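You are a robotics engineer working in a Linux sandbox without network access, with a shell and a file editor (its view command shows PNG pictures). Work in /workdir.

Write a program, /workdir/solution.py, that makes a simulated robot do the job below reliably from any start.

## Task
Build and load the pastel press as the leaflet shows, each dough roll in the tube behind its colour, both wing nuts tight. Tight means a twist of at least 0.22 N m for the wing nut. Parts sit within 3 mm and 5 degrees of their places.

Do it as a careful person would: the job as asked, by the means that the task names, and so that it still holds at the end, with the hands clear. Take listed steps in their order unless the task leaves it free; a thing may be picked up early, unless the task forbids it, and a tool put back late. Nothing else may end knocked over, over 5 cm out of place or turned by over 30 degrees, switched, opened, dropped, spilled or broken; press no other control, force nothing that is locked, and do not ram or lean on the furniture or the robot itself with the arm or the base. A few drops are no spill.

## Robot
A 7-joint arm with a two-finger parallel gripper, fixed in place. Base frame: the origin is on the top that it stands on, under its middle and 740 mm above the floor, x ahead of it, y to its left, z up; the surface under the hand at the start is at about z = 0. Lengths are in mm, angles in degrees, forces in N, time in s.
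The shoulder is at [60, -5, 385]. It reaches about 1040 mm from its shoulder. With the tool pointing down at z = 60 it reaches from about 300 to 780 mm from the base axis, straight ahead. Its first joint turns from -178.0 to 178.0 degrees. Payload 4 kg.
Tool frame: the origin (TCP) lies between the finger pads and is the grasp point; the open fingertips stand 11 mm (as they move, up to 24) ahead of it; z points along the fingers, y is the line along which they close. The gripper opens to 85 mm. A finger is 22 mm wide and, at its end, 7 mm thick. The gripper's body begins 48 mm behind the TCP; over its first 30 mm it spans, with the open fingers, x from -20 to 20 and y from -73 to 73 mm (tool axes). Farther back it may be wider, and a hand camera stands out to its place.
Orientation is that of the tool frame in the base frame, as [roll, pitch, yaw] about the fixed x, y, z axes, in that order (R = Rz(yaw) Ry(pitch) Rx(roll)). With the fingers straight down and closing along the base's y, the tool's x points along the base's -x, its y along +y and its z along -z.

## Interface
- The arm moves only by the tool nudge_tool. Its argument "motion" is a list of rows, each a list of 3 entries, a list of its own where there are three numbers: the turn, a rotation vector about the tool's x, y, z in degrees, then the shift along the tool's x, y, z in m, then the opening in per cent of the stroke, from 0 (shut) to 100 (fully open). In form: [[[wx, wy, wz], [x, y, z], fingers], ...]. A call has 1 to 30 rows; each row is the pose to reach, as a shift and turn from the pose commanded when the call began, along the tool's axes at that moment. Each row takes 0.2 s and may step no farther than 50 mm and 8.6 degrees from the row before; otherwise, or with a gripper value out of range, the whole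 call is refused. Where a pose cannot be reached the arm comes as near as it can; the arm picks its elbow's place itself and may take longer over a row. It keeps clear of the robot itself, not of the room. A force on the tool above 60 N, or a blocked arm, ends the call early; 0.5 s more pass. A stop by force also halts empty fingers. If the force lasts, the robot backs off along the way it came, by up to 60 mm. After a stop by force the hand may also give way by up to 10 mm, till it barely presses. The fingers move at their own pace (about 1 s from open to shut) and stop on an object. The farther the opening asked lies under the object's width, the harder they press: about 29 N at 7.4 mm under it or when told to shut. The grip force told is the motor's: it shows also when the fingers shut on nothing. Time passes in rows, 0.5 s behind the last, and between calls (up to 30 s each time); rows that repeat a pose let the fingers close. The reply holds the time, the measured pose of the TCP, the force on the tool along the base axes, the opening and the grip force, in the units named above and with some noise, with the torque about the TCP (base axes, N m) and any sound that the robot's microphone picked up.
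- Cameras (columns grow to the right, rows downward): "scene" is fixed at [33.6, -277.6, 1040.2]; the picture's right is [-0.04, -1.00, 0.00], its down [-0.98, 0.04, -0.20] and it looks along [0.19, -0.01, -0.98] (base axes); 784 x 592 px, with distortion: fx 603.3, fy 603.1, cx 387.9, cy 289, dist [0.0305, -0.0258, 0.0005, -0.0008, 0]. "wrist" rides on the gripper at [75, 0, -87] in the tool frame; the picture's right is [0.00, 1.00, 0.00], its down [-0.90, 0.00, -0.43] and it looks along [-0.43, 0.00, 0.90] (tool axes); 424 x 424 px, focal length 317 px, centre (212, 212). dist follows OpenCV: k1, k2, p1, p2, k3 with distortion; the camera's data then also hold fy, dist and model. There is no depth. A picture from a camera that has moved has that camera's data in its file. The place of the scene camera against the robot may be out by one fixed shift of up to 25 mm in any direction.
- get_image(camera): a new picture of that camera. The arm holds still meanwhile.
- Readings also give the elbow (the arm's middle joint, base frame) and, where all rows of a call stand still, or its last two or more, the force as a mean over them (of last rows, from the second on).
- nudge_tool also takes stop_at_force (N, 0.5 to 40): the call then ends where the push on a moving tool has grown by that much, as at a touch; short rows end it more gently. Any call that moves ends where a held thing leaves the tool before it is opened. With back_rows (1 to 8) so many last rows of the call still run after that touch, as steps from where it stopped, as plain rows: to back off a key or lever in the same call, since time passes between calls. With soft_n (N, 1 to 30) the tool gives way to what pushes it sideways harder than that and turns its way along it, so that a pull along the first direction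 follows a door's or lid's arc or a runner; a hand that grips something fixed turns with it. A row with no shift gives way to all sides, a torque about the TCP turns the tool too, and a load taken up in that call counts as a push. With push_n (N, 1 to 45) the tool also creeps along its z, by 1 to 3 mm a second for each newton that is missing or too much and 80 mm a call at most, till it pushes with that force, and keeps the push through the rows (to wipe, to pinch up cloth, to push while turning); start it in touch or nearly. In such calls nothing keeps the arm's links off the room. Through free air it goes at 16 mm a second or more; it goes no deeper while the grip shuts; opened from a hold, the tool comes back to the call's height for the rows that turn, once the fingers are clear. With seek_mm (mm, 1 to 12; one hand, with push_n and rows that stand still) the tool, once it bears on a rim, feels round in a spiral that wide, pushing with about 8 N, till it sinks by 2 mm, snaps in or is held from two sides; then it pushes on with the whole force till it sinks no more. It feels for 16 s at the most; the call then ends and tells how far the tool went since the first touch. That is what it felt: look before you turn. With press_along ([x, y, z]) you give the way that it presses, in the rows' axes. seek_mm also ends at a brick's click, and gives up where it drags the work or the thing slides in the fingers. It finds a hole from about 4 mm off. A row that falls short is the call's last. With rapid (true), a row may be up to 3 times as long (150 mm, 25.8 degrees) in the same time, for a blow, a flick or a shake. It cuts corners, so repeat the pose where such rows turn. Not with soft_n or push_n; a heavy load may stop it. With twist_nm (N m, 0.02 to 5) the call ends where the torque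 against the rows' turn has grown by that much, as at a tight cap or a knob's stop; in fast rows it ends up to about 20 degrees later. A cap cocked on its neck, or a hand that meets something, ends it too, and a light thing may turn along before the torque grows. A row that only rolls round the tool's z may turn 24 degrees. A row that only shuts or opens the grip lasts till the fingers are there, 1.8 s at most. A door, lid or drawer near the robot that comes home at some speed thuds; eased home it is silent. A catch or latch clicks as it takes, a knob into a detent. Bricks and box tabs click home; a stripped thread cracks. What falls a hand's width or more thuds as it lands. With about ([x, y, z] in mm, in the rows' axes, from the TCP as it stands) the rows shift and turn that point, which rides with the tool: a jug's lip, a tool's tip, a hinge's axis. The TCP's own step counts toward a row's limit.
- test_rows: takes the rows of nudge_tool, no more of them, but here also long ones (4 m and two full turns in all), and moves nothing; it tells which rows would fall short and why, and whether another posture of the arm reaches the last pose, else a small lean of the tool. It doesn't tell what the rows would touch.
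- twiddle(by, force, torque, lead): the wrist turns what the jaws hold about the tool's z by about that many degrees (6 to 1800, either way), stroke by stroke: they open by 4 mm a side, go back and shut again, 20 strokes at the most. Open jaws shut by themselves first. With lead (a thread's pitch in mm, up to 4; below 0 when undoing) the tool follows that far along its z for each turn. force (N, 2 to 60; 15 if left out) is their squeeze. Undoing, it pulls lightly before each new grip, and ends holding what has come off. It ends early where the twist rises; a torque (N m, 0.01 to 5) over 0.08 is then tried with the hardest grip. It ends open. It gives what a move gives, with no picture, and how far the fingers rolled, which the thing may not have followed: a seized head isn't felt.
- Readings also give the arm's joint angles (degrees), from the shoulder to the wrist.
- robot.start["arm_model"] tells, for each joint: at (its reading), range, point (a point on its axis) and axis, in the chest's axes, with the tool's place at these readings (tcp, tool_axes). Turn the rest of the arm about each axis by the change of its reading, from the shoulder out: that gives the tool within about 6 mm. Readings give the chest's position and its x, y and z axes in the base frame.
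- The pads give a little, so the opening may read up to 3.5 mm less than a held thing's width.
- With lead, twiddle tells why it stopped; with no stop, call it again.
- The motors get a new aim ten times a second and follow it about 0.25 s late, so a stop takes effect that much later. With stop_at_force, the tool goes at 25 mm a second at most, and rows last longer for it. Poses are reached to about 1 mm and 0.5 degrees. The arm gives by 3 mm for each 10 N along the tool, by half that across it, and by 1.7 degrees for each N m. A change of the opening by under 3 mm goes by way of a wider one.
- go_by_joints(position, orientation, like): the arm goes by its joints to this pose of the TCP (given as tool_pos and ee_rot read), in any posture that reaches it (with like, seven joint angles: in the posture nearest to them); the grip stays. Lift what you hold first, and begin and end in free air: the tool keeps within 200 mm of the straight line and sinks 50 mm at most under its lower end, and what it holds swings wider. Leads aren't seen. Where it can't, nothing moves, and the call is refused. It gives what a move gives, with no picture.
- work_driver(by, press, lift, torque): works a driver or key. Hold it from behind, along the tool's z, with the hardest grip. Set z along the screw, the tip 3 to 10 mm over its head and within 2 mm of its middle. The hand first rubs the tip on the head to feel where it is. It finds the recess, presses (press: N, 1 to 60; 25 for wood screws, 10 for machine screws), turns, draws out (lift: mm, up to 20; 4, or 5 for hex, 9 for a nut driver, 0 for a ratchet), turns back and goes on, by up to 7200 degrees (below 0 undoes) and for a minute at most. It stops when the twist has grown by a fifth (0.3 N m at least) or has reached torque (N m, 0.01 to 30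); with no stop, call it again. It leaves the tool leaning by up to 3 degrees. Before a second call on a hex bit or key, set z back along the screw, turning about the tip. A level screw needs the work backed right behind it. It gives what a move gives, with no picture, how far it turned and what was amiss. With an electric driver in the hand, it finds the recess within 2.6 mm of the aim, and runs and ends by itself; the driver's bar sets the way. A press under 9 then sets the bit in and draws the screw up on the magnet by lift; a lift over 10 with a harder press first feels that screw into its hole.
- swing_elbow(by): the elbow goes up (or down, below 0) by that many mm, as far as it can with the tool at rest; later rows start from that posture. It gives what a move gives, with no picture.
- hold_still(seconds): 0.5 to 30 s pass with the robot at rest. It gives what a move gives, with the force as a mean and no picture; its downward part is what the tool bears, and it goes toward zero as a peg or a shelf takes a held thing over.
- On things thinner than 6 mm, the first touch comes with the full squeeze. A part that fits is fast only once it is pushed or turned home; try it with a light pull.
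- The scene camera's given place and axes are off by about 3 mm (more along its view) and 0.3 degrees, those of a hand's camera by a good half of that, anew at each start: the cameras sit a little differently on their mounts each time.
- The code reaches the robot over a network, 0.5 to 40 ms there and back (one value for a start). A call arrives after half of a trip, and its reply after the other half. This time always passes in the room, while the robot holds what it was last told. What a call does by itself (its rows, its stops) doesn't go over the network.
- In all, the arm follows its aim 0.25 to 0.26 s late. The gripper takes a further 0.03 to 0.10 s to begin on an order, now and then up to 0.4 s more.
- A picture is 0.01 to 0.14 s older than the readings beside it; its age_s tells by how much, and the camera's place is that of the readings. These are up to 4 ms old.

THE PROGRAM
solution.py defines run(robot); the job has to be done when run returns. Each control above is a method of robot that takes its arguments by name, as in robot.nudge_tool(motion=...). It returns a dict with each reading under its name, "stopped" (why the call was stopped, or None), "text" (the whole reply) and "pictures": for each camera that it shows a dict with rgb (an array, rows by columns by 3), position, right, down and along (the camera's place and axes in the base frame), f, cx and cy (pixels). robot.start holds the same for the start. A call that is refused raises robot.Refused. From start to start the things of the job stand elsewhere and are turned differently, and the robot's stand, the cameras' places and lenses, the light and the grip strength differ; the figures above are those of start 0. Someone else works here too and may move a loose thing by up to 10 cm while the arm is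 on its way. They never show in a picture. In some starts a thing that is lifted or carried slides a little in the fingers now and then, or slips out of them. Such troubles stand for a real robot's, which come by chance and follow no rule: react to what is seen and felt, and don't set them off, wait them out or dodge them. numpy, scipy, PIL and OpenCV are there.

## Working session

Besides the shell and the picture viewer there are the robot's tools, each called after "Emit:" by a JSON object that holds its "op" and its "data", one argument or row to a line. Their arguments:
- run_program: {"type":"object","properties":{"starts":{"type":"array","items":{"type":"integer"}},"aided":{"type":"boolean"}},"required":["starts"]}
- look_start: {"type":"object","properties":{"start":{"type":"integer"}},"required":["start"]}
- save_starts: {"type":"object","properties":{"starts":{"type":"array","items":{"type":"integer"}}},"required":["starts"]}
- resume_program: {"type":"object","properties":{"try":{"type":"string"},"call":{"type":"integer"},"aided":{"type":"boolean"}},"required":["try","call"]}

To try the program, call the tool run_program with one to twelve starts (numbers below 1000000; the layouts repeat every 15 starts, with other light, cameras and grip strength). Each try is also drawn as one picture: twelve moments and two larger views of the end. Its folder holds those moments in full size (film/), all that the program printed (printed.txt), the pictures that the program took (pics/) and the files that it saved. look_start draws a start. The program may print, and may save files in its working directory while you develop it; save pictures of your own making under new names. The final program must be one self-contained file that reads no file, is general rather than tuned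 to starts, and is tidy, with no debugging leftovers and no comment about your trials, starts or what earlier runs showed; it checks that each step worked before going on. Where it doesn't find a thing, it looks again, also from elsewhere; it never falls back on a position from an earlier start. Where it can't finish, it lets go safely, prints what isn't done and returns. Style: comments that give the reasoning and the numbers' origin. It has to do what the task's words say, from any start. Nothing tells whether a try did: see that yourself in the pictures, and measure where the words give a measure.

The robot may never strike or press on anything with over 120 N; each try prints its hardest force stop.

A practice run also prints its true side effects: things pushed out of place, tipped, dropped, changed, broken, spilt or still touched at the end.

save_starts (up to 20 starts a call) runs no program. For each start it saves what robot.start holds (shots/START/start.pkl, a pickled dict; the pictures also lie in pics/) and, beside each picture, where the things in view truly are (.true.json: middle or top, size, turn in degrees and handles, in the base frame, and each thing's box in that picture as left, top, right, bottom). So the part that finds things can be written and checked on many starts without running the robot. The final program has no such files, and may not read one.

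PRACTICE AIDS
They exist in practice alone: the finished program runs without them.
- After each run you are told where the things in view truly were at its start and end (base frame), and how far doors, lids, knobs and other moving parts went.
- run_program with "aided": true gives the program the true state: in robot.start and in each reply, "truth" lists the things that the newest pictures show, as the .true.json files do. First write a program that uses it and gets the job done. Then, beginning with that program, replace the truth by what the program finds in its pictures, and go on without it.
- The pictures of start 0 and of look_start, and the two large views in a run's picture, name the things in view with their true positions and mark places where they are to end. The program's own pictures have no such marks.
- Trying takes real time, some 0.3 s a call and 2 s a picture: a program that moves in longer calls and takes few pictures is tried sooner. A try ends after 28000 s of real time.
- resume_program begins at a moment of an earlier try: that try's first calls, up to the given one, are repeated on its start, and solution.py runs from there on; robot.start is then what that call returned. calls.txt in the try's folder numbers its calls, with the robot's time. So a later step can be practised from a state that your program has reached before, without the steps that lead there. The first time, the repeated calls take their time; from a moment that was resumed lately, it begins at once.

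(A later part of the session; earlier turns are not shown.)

```bash
cd /workdir && ls && wc -l src/* && cat dev/build.sh && cat dev/log.py
```

```text
__pycache__
dev
old
pics
runs
shots
solution.py
src
src_015
start0
v
   166 src/10_geometry.py
   188 src/20_models.py
   275 src/30_vision.py
    89 src/40_kinematics.py
   115 src/50_arm.py
   211 src/55_room.py
   247 src/60_finding.py
    36 src/62_clutter.py
   145 src/65_hand.py
   305 src/70_looking.py
   269 src/75_gripping.py
   172 src/80_handling.py
    90 src/82_sliding.py
   172 src/85_nuts.py
   167 src/90_job.py
  2647 total
#!/bin/bash
# build.sh [extra dev files]: solution.py from src; without extras it is the final file, free of the dev lines
cd /workdir
if [ $# -gt 0 ]; then cat src/[0-9]*.py "$@" > solution.py; else cat src/[0-9]*.py | grep -v '  #dev$' > solution.py; fi
python3 - <<'P'
import re
s=open('/workdir/solution.py').read()
open('/workdir/solution.py','w').write(re.sub(r'\n{4,}','\n\n\n',s).rstrip('\n')+'\n')
P
python3 -m py_compile solution.py


# ---- development only ----
import pickle as _pickle, time as _time, os as _os, traceback as _tb
np.set_printoptions(precision=2,suppress=True,linewidth=200)
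_S={'n':0,'t':0,'k':0}
def desc(T): return '%s yaw %.2f tilt %s'%(T[:3,3],heading(T[:3,0]),np.degrees(T[:2,2]))
def note(*a):
    with open('notes.txt','a') as f: print(_S['n'],'t%.0f'%_S['t'],*[('%.2f'%x if isinstance(x,float) else x) for x in a],file=f)
def truly(thing):
    c=[t for t in _S.get('truth',[]) if thing.model.name in t['name'] and (thing.colour or '') in t['name']]
    if not c: return 'T?'
    t=min(c,key=lambda t:np.linalg.norm(thing.middle-t['centre']))
    return 'T%s t%d'%((t['centre']-thing.middle).round(1),t['tilt'])
def wrong(thing):
    c=[t for t in _S.get('all',{}).values() if thing.model.name in t['name'] and (thing.colour or '') in t['name']]
    return bool(c) and min(np.linalg.norm(thing.middle-t['centre']) for t in c)>4
def show(tag,views,things):
    views=views if isinstance(views,list) else [views]; ims=[]
    for v in views:
        s=2; im=cv2.resize(np.clip(v.rgb,0,255).astype('u1'),None,fx=s,fy=s,interpolation=cv2.INTER_CUBIC)
        for t in things:
            P,px,n=v.contour(t.model,t.T,[q for u in things if u is not t for q in u.solids()])
            if not len(P): continue
            o,w=v.find_edges(px,n,1.5)
            for p,oo,ww in zip(px,o,w):
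                q=np.round((p+0.5)*s-0.5).astype(int)
                im[q[1]:q[1]+2,q[0]:q[0]+2]=(0,255,0) if ww>0 and abs(oo)<0.5 else ((255,255,0) if ww>0 and abs(oo)<1.2 else (255,0,0))
        ims.append(im)
    if ims:
        while len(ims)>3 and len(ims)%3: ims.append(0*ims[0])
        cv2.imwrite('s%04d_%s.jpg'%(_S['n'],tag),np.vstack([np.hstack(ims[i:i+3]) for i in range(0,len(ims),3)])[...,::-1])
def _names():
    d={id(v):('g',k) for k,v in globals().items() if isinstance(v,Model) or (isinstance(v,type) and v.__module__==Model.__module__)}
    d.update({id(f):('f',m.name,i) for m,fs in FACES.items() for i,f in enumerate(fs)}); return d
def snap(tag,extra):
    job=_S['job']; names=_names(); names[id(job.arm.robot)]=('r',); job.planner.memory,keep={},job.planner.memory
    class P(_pickle.Pickler):
        def persistent_id(s,o): return names.get(id(o))
    c=job.room.clutter; lens=job.arm.lens; job.arm.lens=Camera(lens.T,lens.focal,lens.centre,lens.size)
    import gzip
    with gzip.open('snap%04d_%s.pkl'%(_S['n'],tag),'wb',1) as f:
        if c: cl,c.clearance=c.clearance,c.clearance.astype('f2')
        P(f).dump((job,extra))
        if c: c.clearance=cl
    job.planner.memory=keep; job.arm.lens=lens
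def unsnap(path,robot=None):
    import gzip
    class U(_pickle.Unpickler):
        def persistent_load(s,p):
            return robot if p[0]=='r' else globals()[p[1]] if p[0]=='g' else [fs for m,fs in FACES.items() if m.name==p[1]][0][p[2]]
    job,extra=U(gzip.open(path)).load()
    if job.room.clutter: job.room.clutter.clearance=job.room.clutter.clearance.astype(float)
    _S['job']=job
    return job,extra
def resumed(job): return job
class _Log:
    def __init__(s,r):
        s._r=r; s.start=r.start; s.Refused=r.Refused; s.f=open('log.pkl','wb'); s.txt=open('log.txt','w')
        s._put('start',{},r.start)
    def _put(s,name,kw,rep):
        _pickle.dump((_S['n'],name,kw,rep),s.f); s.f.flush(); _S['t']=rep.get('t',_S['t']); _S['truth']=rep.get('truth') or _S.get('truth',[])
        _S.setdefault('all',{}).update({(t['name'],tuple(t['centre'])):t for t in _S['truth']})
        k={a:b for a,b in kw.items() if a!='motion'}
        if 'motion' in kw: k['rows']=len(kw['motion']); m=kw['motion'][-1]; k['last']=[np.round(m[0],1).tolist(),np.round(np.array(m[1])*1000,2).tolist(),round(m[2],1)]
        t=' | '.join(l for l in rep['text'].split('\n') if not l.startswith(('chest','elbow','joints allow')))
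        print(_S['n'],name,k,'=>',t,file=s.txt,flush=True)
    def __getattr__(s,name):
        f=getattr(s._r,name)
        def g(**kw):
            try: rep=f(**kw)
            except s.Refused as e:
                _S['n']+=1; print(_S['n'],name,'REFUSED',e,file=s.txt,flush=True); raise
            _S['n']+=1; s._put(name,kw,rep); return rep
        return g
_run=run
RESUME=None
def run(robot):
    t0=_time.time(); c0=_time.process_time()
    global Job
    if RESUME:
        cls=Job; log=_Log(robot); job=unsnap(RESUME,log)[0]; _S['n']=int(RESUME.split('snap')[1][:4])
        job.__dict__.update({k:v for k,v in globals().get('PATCH',lambda j:{})(job).items()})
        try: job.do()
        except Exception: note(_tb.format_exc()); print(_tb.format_exc()[-600:])
        job.stand_clear(); print('undone:',job.undone()); return
    try: _run(_Log(robot))
    except Exception:
        note(_tb.format_exc()); print(_tb.format_exc()[-600:])
    note('END real %.0f cpu %.0f'%(_time.time()-t0,_time.process_time()-c0))
```

```bash
cd /workdir && cat src/90_job.py src/82_sliding.py
```

```text
# ---------------------------------------------------------------------------
# The job: the leaflet's steps, and setting things right after a mishap.
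# ---------------------------------------------------------------------------

MISHAPS_IN_A_ROW, MISHAPS_IN_ALL = 7, 30


class Job:
    def __init__(self, robot):
        self.arm = Arm(robot)
        self.room = Room(self.arm.kinematics)
        self.hand = Hand(self.arm, self.room)
        self.scout = Scout(self.hand)
        self.planner = Planner(self.arm, self.room)
        self.handler = Handler(self.scout, self.planner)
        self.slider = Slider(self.scout)
        self.screwer = Screwer(self.handler)
        self.steps = []         # the seats of each of the leaflet's steps
        self.tight = False
        _S['job'] = self  #dev

    def read_the_leaflet(self):
        """Finds everything and lays out the steps; the base's chips tell where each roll goes."""
        colours = self.scout.read_chips(self.scout.survey())
        base = self.room.press[0]
        slab = Seat(base, shift(0, 0, PLATE_TOP), SLAB, entry=4)
        block = Seat(base, shift(0, 0, SLAB_TOP), BLOCK, entry=STUD_TOP - SLAB_TOP)
        tubes = [Seat(block.part, shift(x, 0, 0), TUBE, entry=BLOCK_TOP - SLAB_TOP) for x in BORES]
        # The fingers can't follow a roll into its tube, so it slides the last 39 mm by itself.
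        rolls = [Seat(tube.part, np.eye(4), ROLL, entry=TUBE_TOP - SLAB_TOP, drop=39, colour=colour)
                 for tube, colour in zip(tubes, colours)]
        rams = [Seat(roll.holder, shift(0, 0, ROLL_TOP - SLAB_TOP), RAM, entry=TUBE_TOP - ROLL_TOP, floor=roll.part)
                for roll in rolls]
        bar = Seat(base, shift(0, 0, RAM_TOP), BAR, entry=STUD_TOP - RAM_TOP)
        nuts = [Seat(base, shift(x, 0, STUD_TOP - CAUGHT), NUT, entry=CAUGHT) for x in STUDS]
        self.steps = [[slab], [block], tubes, rolls, rams, [bar], nuts]

    def pending(self):
        """The empty seats of the first step that isn't done."""
        empty = ([seat for seat in step if seat.part not in self.room.press] for step in self.steps)
        return next(filter(None, empty), [])

    def choose(self):
        """The handiest of the parts that are due, its grip, and its seat or a stop on the way there."""
        pairs = []
        for thing in self.room.loose():
            seats = [s for s in self.pending() if (s.part.model, s.part.colour) == (thing.model, thing.colour)]
            if seats and thing.model is NUT:
                self.screwer.face(seats[0])
            pairs += [(thing, seat) for seat in seats[:1]]
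        if not pairs:
            raise Trouble(f"no {self.pending()[0].part} is to be found")
        self.planner.memory = {}
        for thing, seat in sorted(pairs, key=lambda pair: self.planner.plan(*pair)[0]):
            cost, grip, stop = self.planner.choose(thing, seat)
            note('--', thing, cost, stop is seat, grip and grip.G[:3, 2:].T)  #dev
            if grip:
                return thing, grip, stop
        snap('nogrip', thing.T)  #dev
        self.scout.doubt(thing)
        raise Trouble(f"the {thing} can't be gripped where it is")

    def put_one_in(self):
        """Puts a part into one of the pending seats, changing the grip on the way if need be."""
        handler = self.handler
        for _ in range(12):
            thing, grip, seat = self.choose()
            twin = self.planner.best_place(thing, grip.face, grip.G, seat)[1]
            if not handler.pick(thing, grip):
                continue
            if seat.part is None:
                handler.set_down(seat, twin)
                continue
            handler.insert(seat, twin, self.screwer.thread if thing.model is NUT else handler.lower)
            self.room.forget(thing)
            # A nut has shown by the pull that it is on; a doubtful view of another part is followed by two more.
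            if not (self.take_over(seat, 0 if thing.model is NUT else 1) or self.take_over(seat, 2)):
                raise Trouble(f"the {thing} doesn't sit in its place")
            return
        raise Trouble(f"no good grip is to be had on the {thing}")

    def take_over(self, seat, checks):
        """Counts the seat's part as in the press if it is found there, checked that many times."""
        part = seat.part
        part.T = seat.T
        if part.model is NUT:
            is_seated = not checks or self.screwer.feels(part)
        else:
            is_seated = self.scout.shows_roll(part) if part.model is ROLL else self.scout.shows_seated(part, checks)
        if is_seated:
            self.room.add(part)
            self.room.press.append(part)
        return is_seated

    def go_on(self):
        """Does the next thing that is due."""
        if not self.steps:
            return self.read_the_leaflet()
        self.slider.make_room()
        if self.pending():
            return self.put_one_in()
        self.screwer.tighten([seat.part for seat in self.steps[-1]])
        self.tight = True

    def free_the_hand(self):
        """Sets down what the hand still holds, and takes it out from among the parts."""
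        arm, hand = self.arm, self.hand
        if hand.holding():
            self.handler.put_aside()
        elif hand.held:
            self.room.forget(hand.held)
            hand.held = None
        if hand.load().lowest(arm.T) < SAFE_LEVEL:
            arm.line(arm.aim @ shift(0, 0, -45), 12)

    def recover(self):
        """After a mishap nothing is taken on trust: the table is looked over again."""
        near = self.arm.T[:3, 3]
        self.free_the_hand()
        if self.steps:
            # A part that slipped out over its seat may have fallen into it.
            for seat in self.pending():
                if (seat.part.model, seat.part.colour) in self.scout.missing():
                    self.take_over(seat, 2)
            self.scout.review(near)

    def do(self):
        """Works through the steps; gives up only when mishaps keep coming."""
        in_a_row = in_all = 0
        while not self.tight and in_a_row <= MISHAPS_IN_A_ROW and in_all <= MISHAPS_IN_ALL:
            try:
                if in_a_row:
                    self.recover()
                snap('step', None)  #dev
                self.go_on()
                in_a_row = 0
            # A ValueError is a fit that an odd picture has left with nothing to work on.
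            except (Trouble, ValueError) as trouble:
                note('TROUBLE', trouble, '' if isinstance(trouble, Trouble) else _tb.format_exc())  #dev
                print(f"Mishap: {trouble}.")
                in_a_row, in_all = in_a_row + 1, in_all + 1

    def stand_clear(self):
        """Leaves nothing in the hand, and the hand over everything."""
        try:
            self.free_the_hand()
        except Trouble:
            # With no free place to be reached, the part is let down where it is.
            self.arm.line(shift(0, 0, -self.hand.load().lowest(self.arm.T)) @ self.arm.aim, 4, stop_at_force=4)
            self.arm.set_fingers(self.arm.opening + 9)
            self.hand.held = None
        self.hand.rise(SAFE_LEVEL + 40)

    def undone(self):
        parts = [str(seat.part) for step in self.steps for seat in step if seat.part not in self.room.press]
        return ", ".join((parts if self.steps else ["all parts"]) + ["tightening the wing nuts"] * (not self.tight))


def run(robot):
    job = Job(robot)
    try:
        job.do()
    finally:
        job.stand_clear()
        print(f"Not done: {job.undone()}." if job.undone() else "The press is built and loaded, both wing nuts tight.")


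# ---------------------------------------------------------------------------
# The press base: where the arm can't work upright over it, it is slid by a stud.
# ---------------------------------------------------------------------------

ROOMY, CRAMPED = 18.0, 5.0      # the slack that is aimed for, and the least that will do
STUD_OPENING = 28.0


class Slider:
    def __init__(self, scout):
        self.scout, self.hand, self.arm, self.room = scout, scout.hand, scout.arm, scout.room

    def slacks(self, T):
        """The arm's slack with the tool upright over the studs and the middle of a base at T."""
        kinematics = self.room.kinematics
        tools = [T @ shift(x, 0, z) @ turn(Y, 180) for x in (0, *STUDS) for z in (TUBE_TOP, STUD_TOP)]
        return np.array([kinematics.slack(kinematics.centred(tool)) for tool in tools])

    @staticmethod
    def dragged(T, stud, move):
        """The base's pose after that stud has been moved: the other end trails behind."""
        near, far = apply(T, stud * X), apply(T, -stud * X)
        return moved_about(T, near, np.r_[move, 0, 0, heading(near + move - far) - heading(near - far)])

    def drags(self):
        """The moves of a stud that help and sweep nothing away, as (stud, move), the best first."""
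        room, base = self.room, self.room.press[0]
        foot, options = BASE.surface[BASE.surface[:, 2] < SLAB_TOP], []
        shortfall = np.maximum(ROOMY - self.slacks(base.T), 0).mean()
        for stud, way, length in product(STUDS, range(0, 360, 20), range(10, 91, 10)):
            move = apply(turn(Z, way), length * X)
            cost = np.maximum(ROOMY - self.slacks(self.dragged(base.T, stud, move)), 0).mean() + 0.06 * length
            if cost < shortfall:
                options.append((cost, stud, move))
        solids = STAND + room.fixed[-1:] + room.solids(room.board, *room.press)
        # It slides up and down the board's edge if it lies across that already, but can't climb it.
        if room.levels(apply(base.T, foot), *room.press).max() < 1:
            solids += room.board.solids()
        margins = [min(solid.distance(apply(base.T, foot)).min() - 0.5, 10) for solid in solids]
        for _, stud, move in sorted(options, key=lambda option: option[0]):
            swept = np.vstack([apply(self.dragged(base.T, stud, share * move), foot) for share in (0.25, 0.5, 0.75, 1)])
            if all(solid.distance(swept).min() > margin for solid, margin in zip(solids, margins)):
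                yield stud, move

    def stud_grip(self, stud, move):
        """The tool's pose for dragging that stud, or None. A low grip tips the base least."""
        room, load, options = self.room, Load(STUD_OPENING), []
        for z, lean, bearing in product((75, 90, 105, 125), range(-40, 41, 10), range(0, 360, 20)):
            tool = room.press[0].T @ flat_pose(stud, 0, z, bearing) @ turn(Y, 180 + lean)
            slack = min(room.kinematics.slack(T) for T in (tool, pose(move) @ tool))
            if slack > 0:
                options.append((z + abs(lean) + 2 * max(20 - slack, 0), tool))
        for _, tool in sorted(options, key=lambda option: option[0]):
            approach = [tool @ shift(0, 0, -back) for back in (0, 12, 28, 45, HOVER)]
            onward = straight(tool, pose(move) @ tool) + [pose(move) @ T for T in approach]
            if room.free(approach, load, 4) and room.free(onward, load, 6, *room.press) and room.way_up(approach[-1], load):
                return tool
        return None

    def drag(self, stud, move, tool):
        arm, hand, room = self.arm, self.hand, self.room
        G = inverse(room.press[0].T) @ tool
        arm.set_fingers(STUD_OPENING)
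        hand.travel(tool @ shift(0, 0, -HOVER))
        self.scout.see_press(hand.picture())
        if not hand.feel(room.press[0].T @ G, 5, 4):
            raise Trouble("the hand met something on its way to a stud")
        arm.set_fingers(0)
        start, width = arm.T, arm.opening
        if width > 6:
            arm.line(pose(move) @ arm.aim, 3, stop_at_force=30)
            room.move_press(self.dragged(room.press[0].T, stud, (arm.T - start)[:3, 3] * (1, 1, 0)))
        note('dragged', stud, move, width, arm.opening, (arm.T - start)[:3, 3], arm.force, arm.torque, arm.stopped)  #dev
        arm.set_fingers(STUD_OPENING)
        hand.go(arm.T @ shift(0, 0, -HOVER))
        self.scout.measure_press()

    def make_room(self):
        """Slides the press no farther than is needed, if at all."""
        for _ in range(4):
            if self.slacks(self.room.press[0].T).min() > CRAMPED:
                return
            plans = ((stud, move, self.stud_grip(stud, move)) for stud, move in islice(self.drags(), 12))
            plan = next((plan for plan in plans if plan[2] is not None), None)
            note('cramped', self.slacks(self.room.press[0].T), plan and plan[:2])  #dev
            if plan is None:
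                return      # the first parts may go in with a leaning hand, and free the way
            self.drag(*plan)
```

```bash
cd /workdir && cat src/10_geometry.py src/20_models.py
```

```text
import math
from functools import lru_cache
from itertools import islice, product

import cv2
import numpy as np
from scipy import ndimage, optimize
from scipy.spatial.transform import Rotation

# ---------------------------------------------------------------------------
# Geometry. Lengths are in mm, angles in degrees; a pose is a 4 x 4 matrix.
# ---------------------------------------------------------------------------

X, Y, Z = np.eye(3)


def unit(v):
    return v / np.maximum(np.linalg.norm(v, axis=-1, keepdims=True), 1e-9)


def pose(place=(0, 0, 0), axes=None):
    T = np.eye(4)
    T[:3, 3] = place
    if axes is not None:
        T[:3, :3] = axes
    return T


def shift(x, y, z):
    return pose((x, y, z))


def turn(axis, degrees=1.0):
    """The pose that turns by degrees times the length of axis."""
    return pose(axes=cv2.Rodrigues(np.radians(np.asarray(axis, float) * degrees))[0])


def turn_vector(T):
    return Rotation.from_matrix(T[:3, :3]).as_rotvec(degrees=True)


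def inverse(T):
    return np.linalg.inv(T)


def apply(T, points):
    return np.asarray(points, float) @ T[:3, :3].T + T[:3, 3]


def heading(v):
    return math.degrees(math.atan2(v[1], v[0]))


def angle_between(a, b):
    return math.degrees(math.acos(max(-1, min(a @ b / math.sqrt((a @ a) * (b @ b)), 1))))


def flat_pose(x, y, z, yaw):
    return shift(x, y, z) @ turn(Z, yaw)


def difference(A, B):
    """Shift and turn from pose A to pose B, in A's axes."""
    D = inverse(A) @ B
    return D[:3, 3], turn_vector(D)


def between(A, B, share):
    move, rotation = difference(A, B)
    return A @ pose(move * share) @ turn(rotation, share)


class Solid:
    """A box, or a cylinder along its own z, given by its middle and half sizes."""

    def __init__(self, T, half, is_round):
        self.T, self.half, self.is_round = T, np.array(half, float), is_round
        self.radius = np.sqrt(self.half @ self.half)

    def moved(self, T):
        return Solid(T @ self.T, self.half, self.is_round)

    def distance(self, points):
        """Signed distance of the points from the surface, below 0 inside."""
        p = (points - self.T[:3, 3]) @ self.T[:3, :3]
        x, y, z = (np.abs(p[..., i]) for i in range(3))
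        beyond = [np.hypot(x, y) - self.half[0]] if self.is_round else [x - self.half[0], y - self.half[1]]
        beyond = np.array(beyond + [z - self.half[2]])
        return np.sqrt(np.square(np.maximum(beyond, 0)).sum(0)) + np.minimum(beyond.max(0), 0)

    def crossing(self, points, eye, grow=0.0):
        """Where the lines from the points (0) to the eye (1) leave the solid, grown by that much; 0 if they miss it."""
        p = (points - self.T[:3, 3]) @ self.T[:3, :3]
        d = (eye - points) @ self.T[:3, :3]
        d[np.abs(d) < 1e-9] = 1e-9
        half = self.half + grow
        a, b = (-half - p) / d, (half - p) / d
        enter, leave = np.minimum(a, b), np.maximum(a, b)
        if self.is_round:
            dd = (d[:, :2] ** 2).sum(1)
            mid = -(p[:, :2] * d[:, :2]).sum(1) / dd
            square = mid ** 2 - ((p[:, :2] ** 2).sum(1) - half[0] ** 2) / dd
            width = np.where(square > 0, np.sqrt(np.abs(square)), -1)
            enter[:, :2], leave[:, :2] = (mid - width)[:, None], (mid + width)[:, None]
        leave = np.minimum(leave.min(1), 1)
        return leave * (np.maximum(enter.max(1), 0) < leave)

    def outline(self):
        """Few points that span the solid: a long one gets rings of them all along."""
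        ring = circle(0, 0, 0, 1, 0.4)[0][:, :2] if self.is_round else [(1, 1), (1, -1), (-1, 1), (-1, -1)]
        levels = np.linspace(-1, 1, int(self.half[2] / 25) + 2)
        return apply(self.T, np.c_[np.tile(ring, (len(levels), 1)), levels.repeat(len(ring))] * self.half)

    def surface(self, step):
        """Points on the surface, about a step apart."""
        ticks = [np.linspace(-h, h, int(np.ceil(2 * h / step)) + 1) for h in self.half]
        if self.is_round:
            r = self.half[0]
            rings = [(r, z) for z in ticks[2]]
            rings += [(s, z) for s in np.arange(0, r - step / 2, step) for z in ticks[2][[0, -1]]]
            p = np.vstack([circle(0, 0, z, s, step)[0] for s, z in rings])
        else:
            p = np.stack(np.meshgrid(*ticks), -1).reshape(-1, 3)
            p = p[(np.abs(p) > self.half - 1e-6).any(1)]
        return apply(self.T, p)


def box(x, y, z):
    """A box from its ranges along the three axes."""
    low, high = np.sort([x, y, z]).T
    return Solid(pose((low + high) / 2), (high - low) / 2, False)


def cylinder(radius, z, x=0, y=0):
    return Solid(shift(x, y, (z[0] + z[1]) / 2), (radius, radius, abs(z[1] - z[0]) / 2), True)


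def line(a, b, step=3.0):
    """Points and tangents along a straight edge; its corners are left out."""
    a, b = np.array(a, float), np.array(b, float)
    n = max(int(np.linalg.norm(b - a) / step), 1)
    return a + np.outer((np.arange(n) + 0.5) / n, b - a), np.tile(unit(b - a), (n, 1))


def circle(x, y, z, radius, step=1.6):
    n = max(int(2 * np.pi * radius / step), 8)
    a = np.arange(n) * 2 * np.pi / n
    c, s = np.cos(a), np.sin(a)
    return np.c_[x + radius * c, y + radius * s, np.full(n, z)], np.c_[-s, c, np.zeros(n)]


def join(curves):
    return tuple(np.vstack(part) for part in zip(*curves))


def rectangle(x, y, z, corner=0.0, step=3.0):
    """The four sides of a level rectangle, less its rounded corners."""
    return join([line((x[0] + corner, v, z), (x[1] - corner, v, z), step) for v in y]
                + [line((u, y[0] + corner, z), (u, y[1] - corner, z), step) for u in x])


def box_edges(x, y, z, corner=1.0, step=3.0):
    return join([rectangle(x, y, h, corner, step) for h in z]
                + [line((u, v, z[0]), (u, v, z[1]), step) for u in x for v in y])


# ---------------------------------------------------------------------------
# The parts, as measured in close hand-camera pictures. Each one's origin is in
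# the middle of its underside, with x along its length.
# ---------------------------------------------------------------------------

BOARD_TOP = 8.0
PLATE_TOP = 18.0                      # of the press base
SLAB_TOP = PLATE_TOP + 16.0
BLOCK_TOP = SLAB_TOP + 22.0
TUBE_TOP = SLAB_TOP + 55.0
ROLL_TOP = SLAB_TOP + 38.0
RAM_TOP = ROLL_TOP + 40.0
BAR_TOP = RAM_TOP + 16.0
STUD_TOP = 140.0
STUDS = (-92.0, 92.0)
BORES = (-54.0, -18.0, 18.0, 54.0)    # of the block; the colour chips lie in front of them
CHIP_Y = -43.5
NUT_HEIGHT = 12.0                     # of its hub
PITCH = 1.5                           # the studs are M10
RACK_COLUMNS = (-78.0, -26.0, 26.0, 78.0)
RACK_ROWS = {"roll": -58.0, "ram": 0.0, "tube": 58.0}
RACK_TOP = 10.0


class Model:
    """A part's solids, the edges that it shows, and the cylinders whose outline it shows."""

    def __init__(self, name, solids, edges, outlined=(), rounded=(), sunken=(), is_round=False):
        self.name, self.solids, self.outlined, self.is_round = name, solids, outlined, is_round
        # A rounded edge shows only as an outline, where just one of its faces is seen: (curve, their normals).
        self.rounded = rounded
        # An edge at the foot of a chamfer is seen through the face that it lies in: (curve, that face's z).
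        self.sunken = sunken
        self.points, self.tangents = join(edges)
        self.surface = np.vstack([s.surface(max(4.0, s.half.max() / 12)) for s in solids])
        self.middle = (self.surface.min(0) + self.surface.max(0)) / 2
        self.size = np.ptp(self.surface, axis=0)
        self.radius = np.linalg.norm(self.surface - self.middle, axis=1).max()

    def contour(self, eye):
        """Edge points and tangents for an eye at that place in the part's frame."""
        curves = [(self.points, self.tangents)]
        for (points, tangents), side, top in self.rounded:
            outline = ((eye - points) * side).sum(1) * ((eye - points) @ top) < 0
            curves.append((points[outline], tangents[outline]))
        for (points, tangents), face in self.sunken:
            if (eye[2] - face) / (face - points[0, 2]) > 20:
                curves.append((points + (eye - points) * (face - points[0, 2]) / (eye[2] - points[0, 2]), tangents))
        for c in self.outlined:
            middle, (r, _, h) = c.T[:3, 3], c.half
            to_eye = (eye - middle) * (1, 1, 0)
            near = r / np.linalg.norm(to_eye)
            if near < 0.9:
                e = unit(to_eye)
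                for side in (-1, 1):
                    p = middle + r * (near * e + side * np.sqrt(1 - near ** 2) * np.cross(Z, e))
                    curves.append(line(p - h * Z, p + h * Z, 2.0))
        return join(curves)


def plank(name, length, width, height, holes=()):
    ranges = (-length / 2, length / 2), (-width / 2, width / 2), (0, height)
    rims = [circle(x, 0, height, r) for x, r in holes]
    return Model(name, [box(*ranges)], [box_edges(*ranges)] + rims)


def make_base():
    # The plate's edges are rounded: its outline runs 4 mm over its foot and 2 mm under its top.
    plate = (-110, 110), (-55, 55), (4, PLATE_TOP - 2)
    studs = [cylinder(5, (PLATE_TOP, STUD_TOP - 1), x) for x in STUDS]
    threads = [cylinder(5, (104, STUD_TOP - 1), x) for x in STUDS]
    rim = box((-80, 80), (-30, 30), (PLATE_TOP - 2, PLATE_TOP + 4))
    label = PLATE_TOP + 0.3
    edges = [rectangle(*plate[:2], 4, corner=4)]
    edges += [line((x, -52, label), (x, -35, label), 2) for x in (-80.3, 80.3)]
    edges += [rectangle((x - 14.2, x + 14.2), (CHIP_Y - 8, CHIP_Y + 8), label, 4, 2) for x in BORES]
    edges += [circle(x, 0, STUD_TOP, 4.0, 0.8) for x in STUDS]
    rounded = [(line((-106, 55 * s, 16), (106, 55 * s, 16)), s * Y, Z) for s in (-1, 1)]
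    rounded += [(line((110 * s, -51, 16), (110 * s, 51, 16)), s * X, Z) for s in (-1, 1)]
    core = box((-106, 106), (-51, 51), (0, PLATE_TOP))
    return Model("base", [core, box(*plate), rim] + studs, edges, threads, rounded)


def make_rack():
    body = (-105, 105), (-85, 85), (0, RACK_TOP)
    holes = [circle(x, RACK_ROWS["ram"], RACK_TOP, 8.5, 1.0) for x in RACK_COLUMNS]
    return Model("rack", [box(*body)], [rectangle(*body[:2], RACK_TOP, 2, 5)] + holes)


def make_turned(name, steps, rims, rounded_rims=(), sunken_rims=()):
    solids = [cylinder(r, z) for r, z in steps]
    rounded = [(circle(0, 0, z, r), circle(0, 0, 0, r)[0], Z) for r, z in rounded_rims]
    sunken = [(circle(0, 0, z, r), face) for r, z, face in sunken_rims]
    return Model(name, solids, [circle(0, 0, z, r) for r, z in rims], solids, rounded, sunken, is_round=True)


def make_nut():
    hub = cylinder(11, (0, NUT_HEIGHT))
    wings = [box((side * 10, side * 24), (-2.5, 2.5), (4, 24)) for side in (-1, 1)]
    edges = [circle(0, 0, NUT_HEIGHT, 11, 1.2), circle(0, 0, 0, 11), circle(0, 0, NUT_HEIGHT, 5, 1.0)]
    edges += [line((side * 14, y, 21), (side * 22, y, 21), 1.2) for side in (-1, 1) for y in (-2.5, 2.5)]
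    return Model("wing nut", [hub] + wings, edges, [hub])


BOARD = Model("board", [box((-380, 380), (-115, 115), (0, BOARD_TOP))],
              [rectangle((-380, 380), (-115, 115), BOARD_TOP, 2, 8)])
RACK = make_rack()
BASE = make_base()
SLAB = plank("slab", 150, 50, 16)
BLOCK = plank("block", 212, 44, 22, [(x, 11.5) for x in BORES] + [(x, 5.5) for x in STUDS])
BAR = plank("bar", 212, 30, 16, [(x, 5.6) for x in STUDS])
TUBE = make_turned("tube", [(11, (0, 55))], [(11, 0), (10.9, 54.8)], sunken_rims=[(7.9, 53.9, 55), (7.9, 1.1, 0)])
ROLL = make_turned("roll", [(7.5, (0, 38))], [(7.3, 0)], [(7.3, 38)])
RAM = make_turned("ram", [(7.5, (0, 26)), (11, (26, 40))], [(7.3, 0), (11, 26), (10.8, 40)])
NUT = make_nut()


class Group:
    """Things that move as one, in the frame of the first. It can be fitted like a model."""

    def __init__(self, things):
        self.members = [(t.model, inverse(things[0].T) @ t.T) for t in things]
        self.solids = [s.moved(T) for model, T in self.members for s in model.solids]
        self.middle = things[0].model.middle

    def contour(self, eye):
        curves = [(T, model.contour(apply(inverse(T), eye))) for model, T in self.members]
        return join([(apply(T, points), tangents @ T[:3, :3].T) for T, (points, tangents) in curves])


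class Thing:
    """A part of the job and where it is believed to be."""

    def __init__(self, model, T, colour=None):
        self.model, self.T, self.colour = model, T, colour

    def __str__(self):
        return f"{self.colour} {self.model.name}" if self.colour else self.model.name

    @property
    def middle(self):
        return apply(self.T, self.model.middle)

    def solids(self):
        return [s.moved(self.T) for s in self.model.solids]


# ---------------------------------------------------------------------------
# The hand, in the tool frame, from the data sheet and side views of it.
# ---------------------------------------------------------------------------

STROKE = 85.0
PAD_HALF = 11.0
# The hand camera's place and axes (right, down, along): it looks in by 25.5 degrees.
MOUNT = shift(75, 0, -87.4) @ turn(Y, -25.5) @ turn(Z, 90)


def fingertip(opening):
    """How far the tips stand ahead of the TCP: they swing on links 57 mm long."""
    return np.sqrt(57.2 ** 2 - (opening / 2 - 5.2) ** 2) - 32.6


def finger_solids(opening):
    tip, y = fingertip(opening), opening / 2
    pads = [box((-PAD_HALF, PAD_HALF), (s * y, s * (y + 7)), (tip - 38, tip)) for s in (-1, 1)]
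    backs = [box((-8, 8), (s * (y + 7), s * (y + 13.5)), (tip - 38, tip - 6)) for s in (-1, 1)]
    return pads + backs


def body_solids(opening):
    tip, y = fingertip(opening), opening / 2
    links = []
    for s in (-1, 1):
        links += [box((-17.5, 17.5), (s * y, s * (y + 15)), (tip - 52, tip - 38)),
                  box((-14, 14), (s * y, s * (y + 32)), (tip - 62, tip - 41)),
                  box((-14, 14), (0, s * max(y + 32, 56)), (tip - 82, tip - 62)),
                  box((-14, 14), (0, s * max(y + 32, 67)), (-92, tip - 82))]
    camera = Solid(MOUNT @ shift(0, 0, -13), (13, 13, 12), False)
    return links + [box((-20, 20), (-42, 42), (-101, -48)), cylinder(39, (-300, -101)),
                    box((-54, -30), (-19, 19), (-119, -82)), camera, box((37, 70), (-6, 6), (-126, -104)),
                    box((33, 78), (-46, 46), (-165, -139)), cylinder(55, (-360, -230))]


def hand_in_view(tool, opening):
    """The parts of the hand that its camera can see: the fingers, their links and the palm."""
    return [s.moved(tool) for s in finger_solids(opening) + body_solids(opening)[:9]]
```

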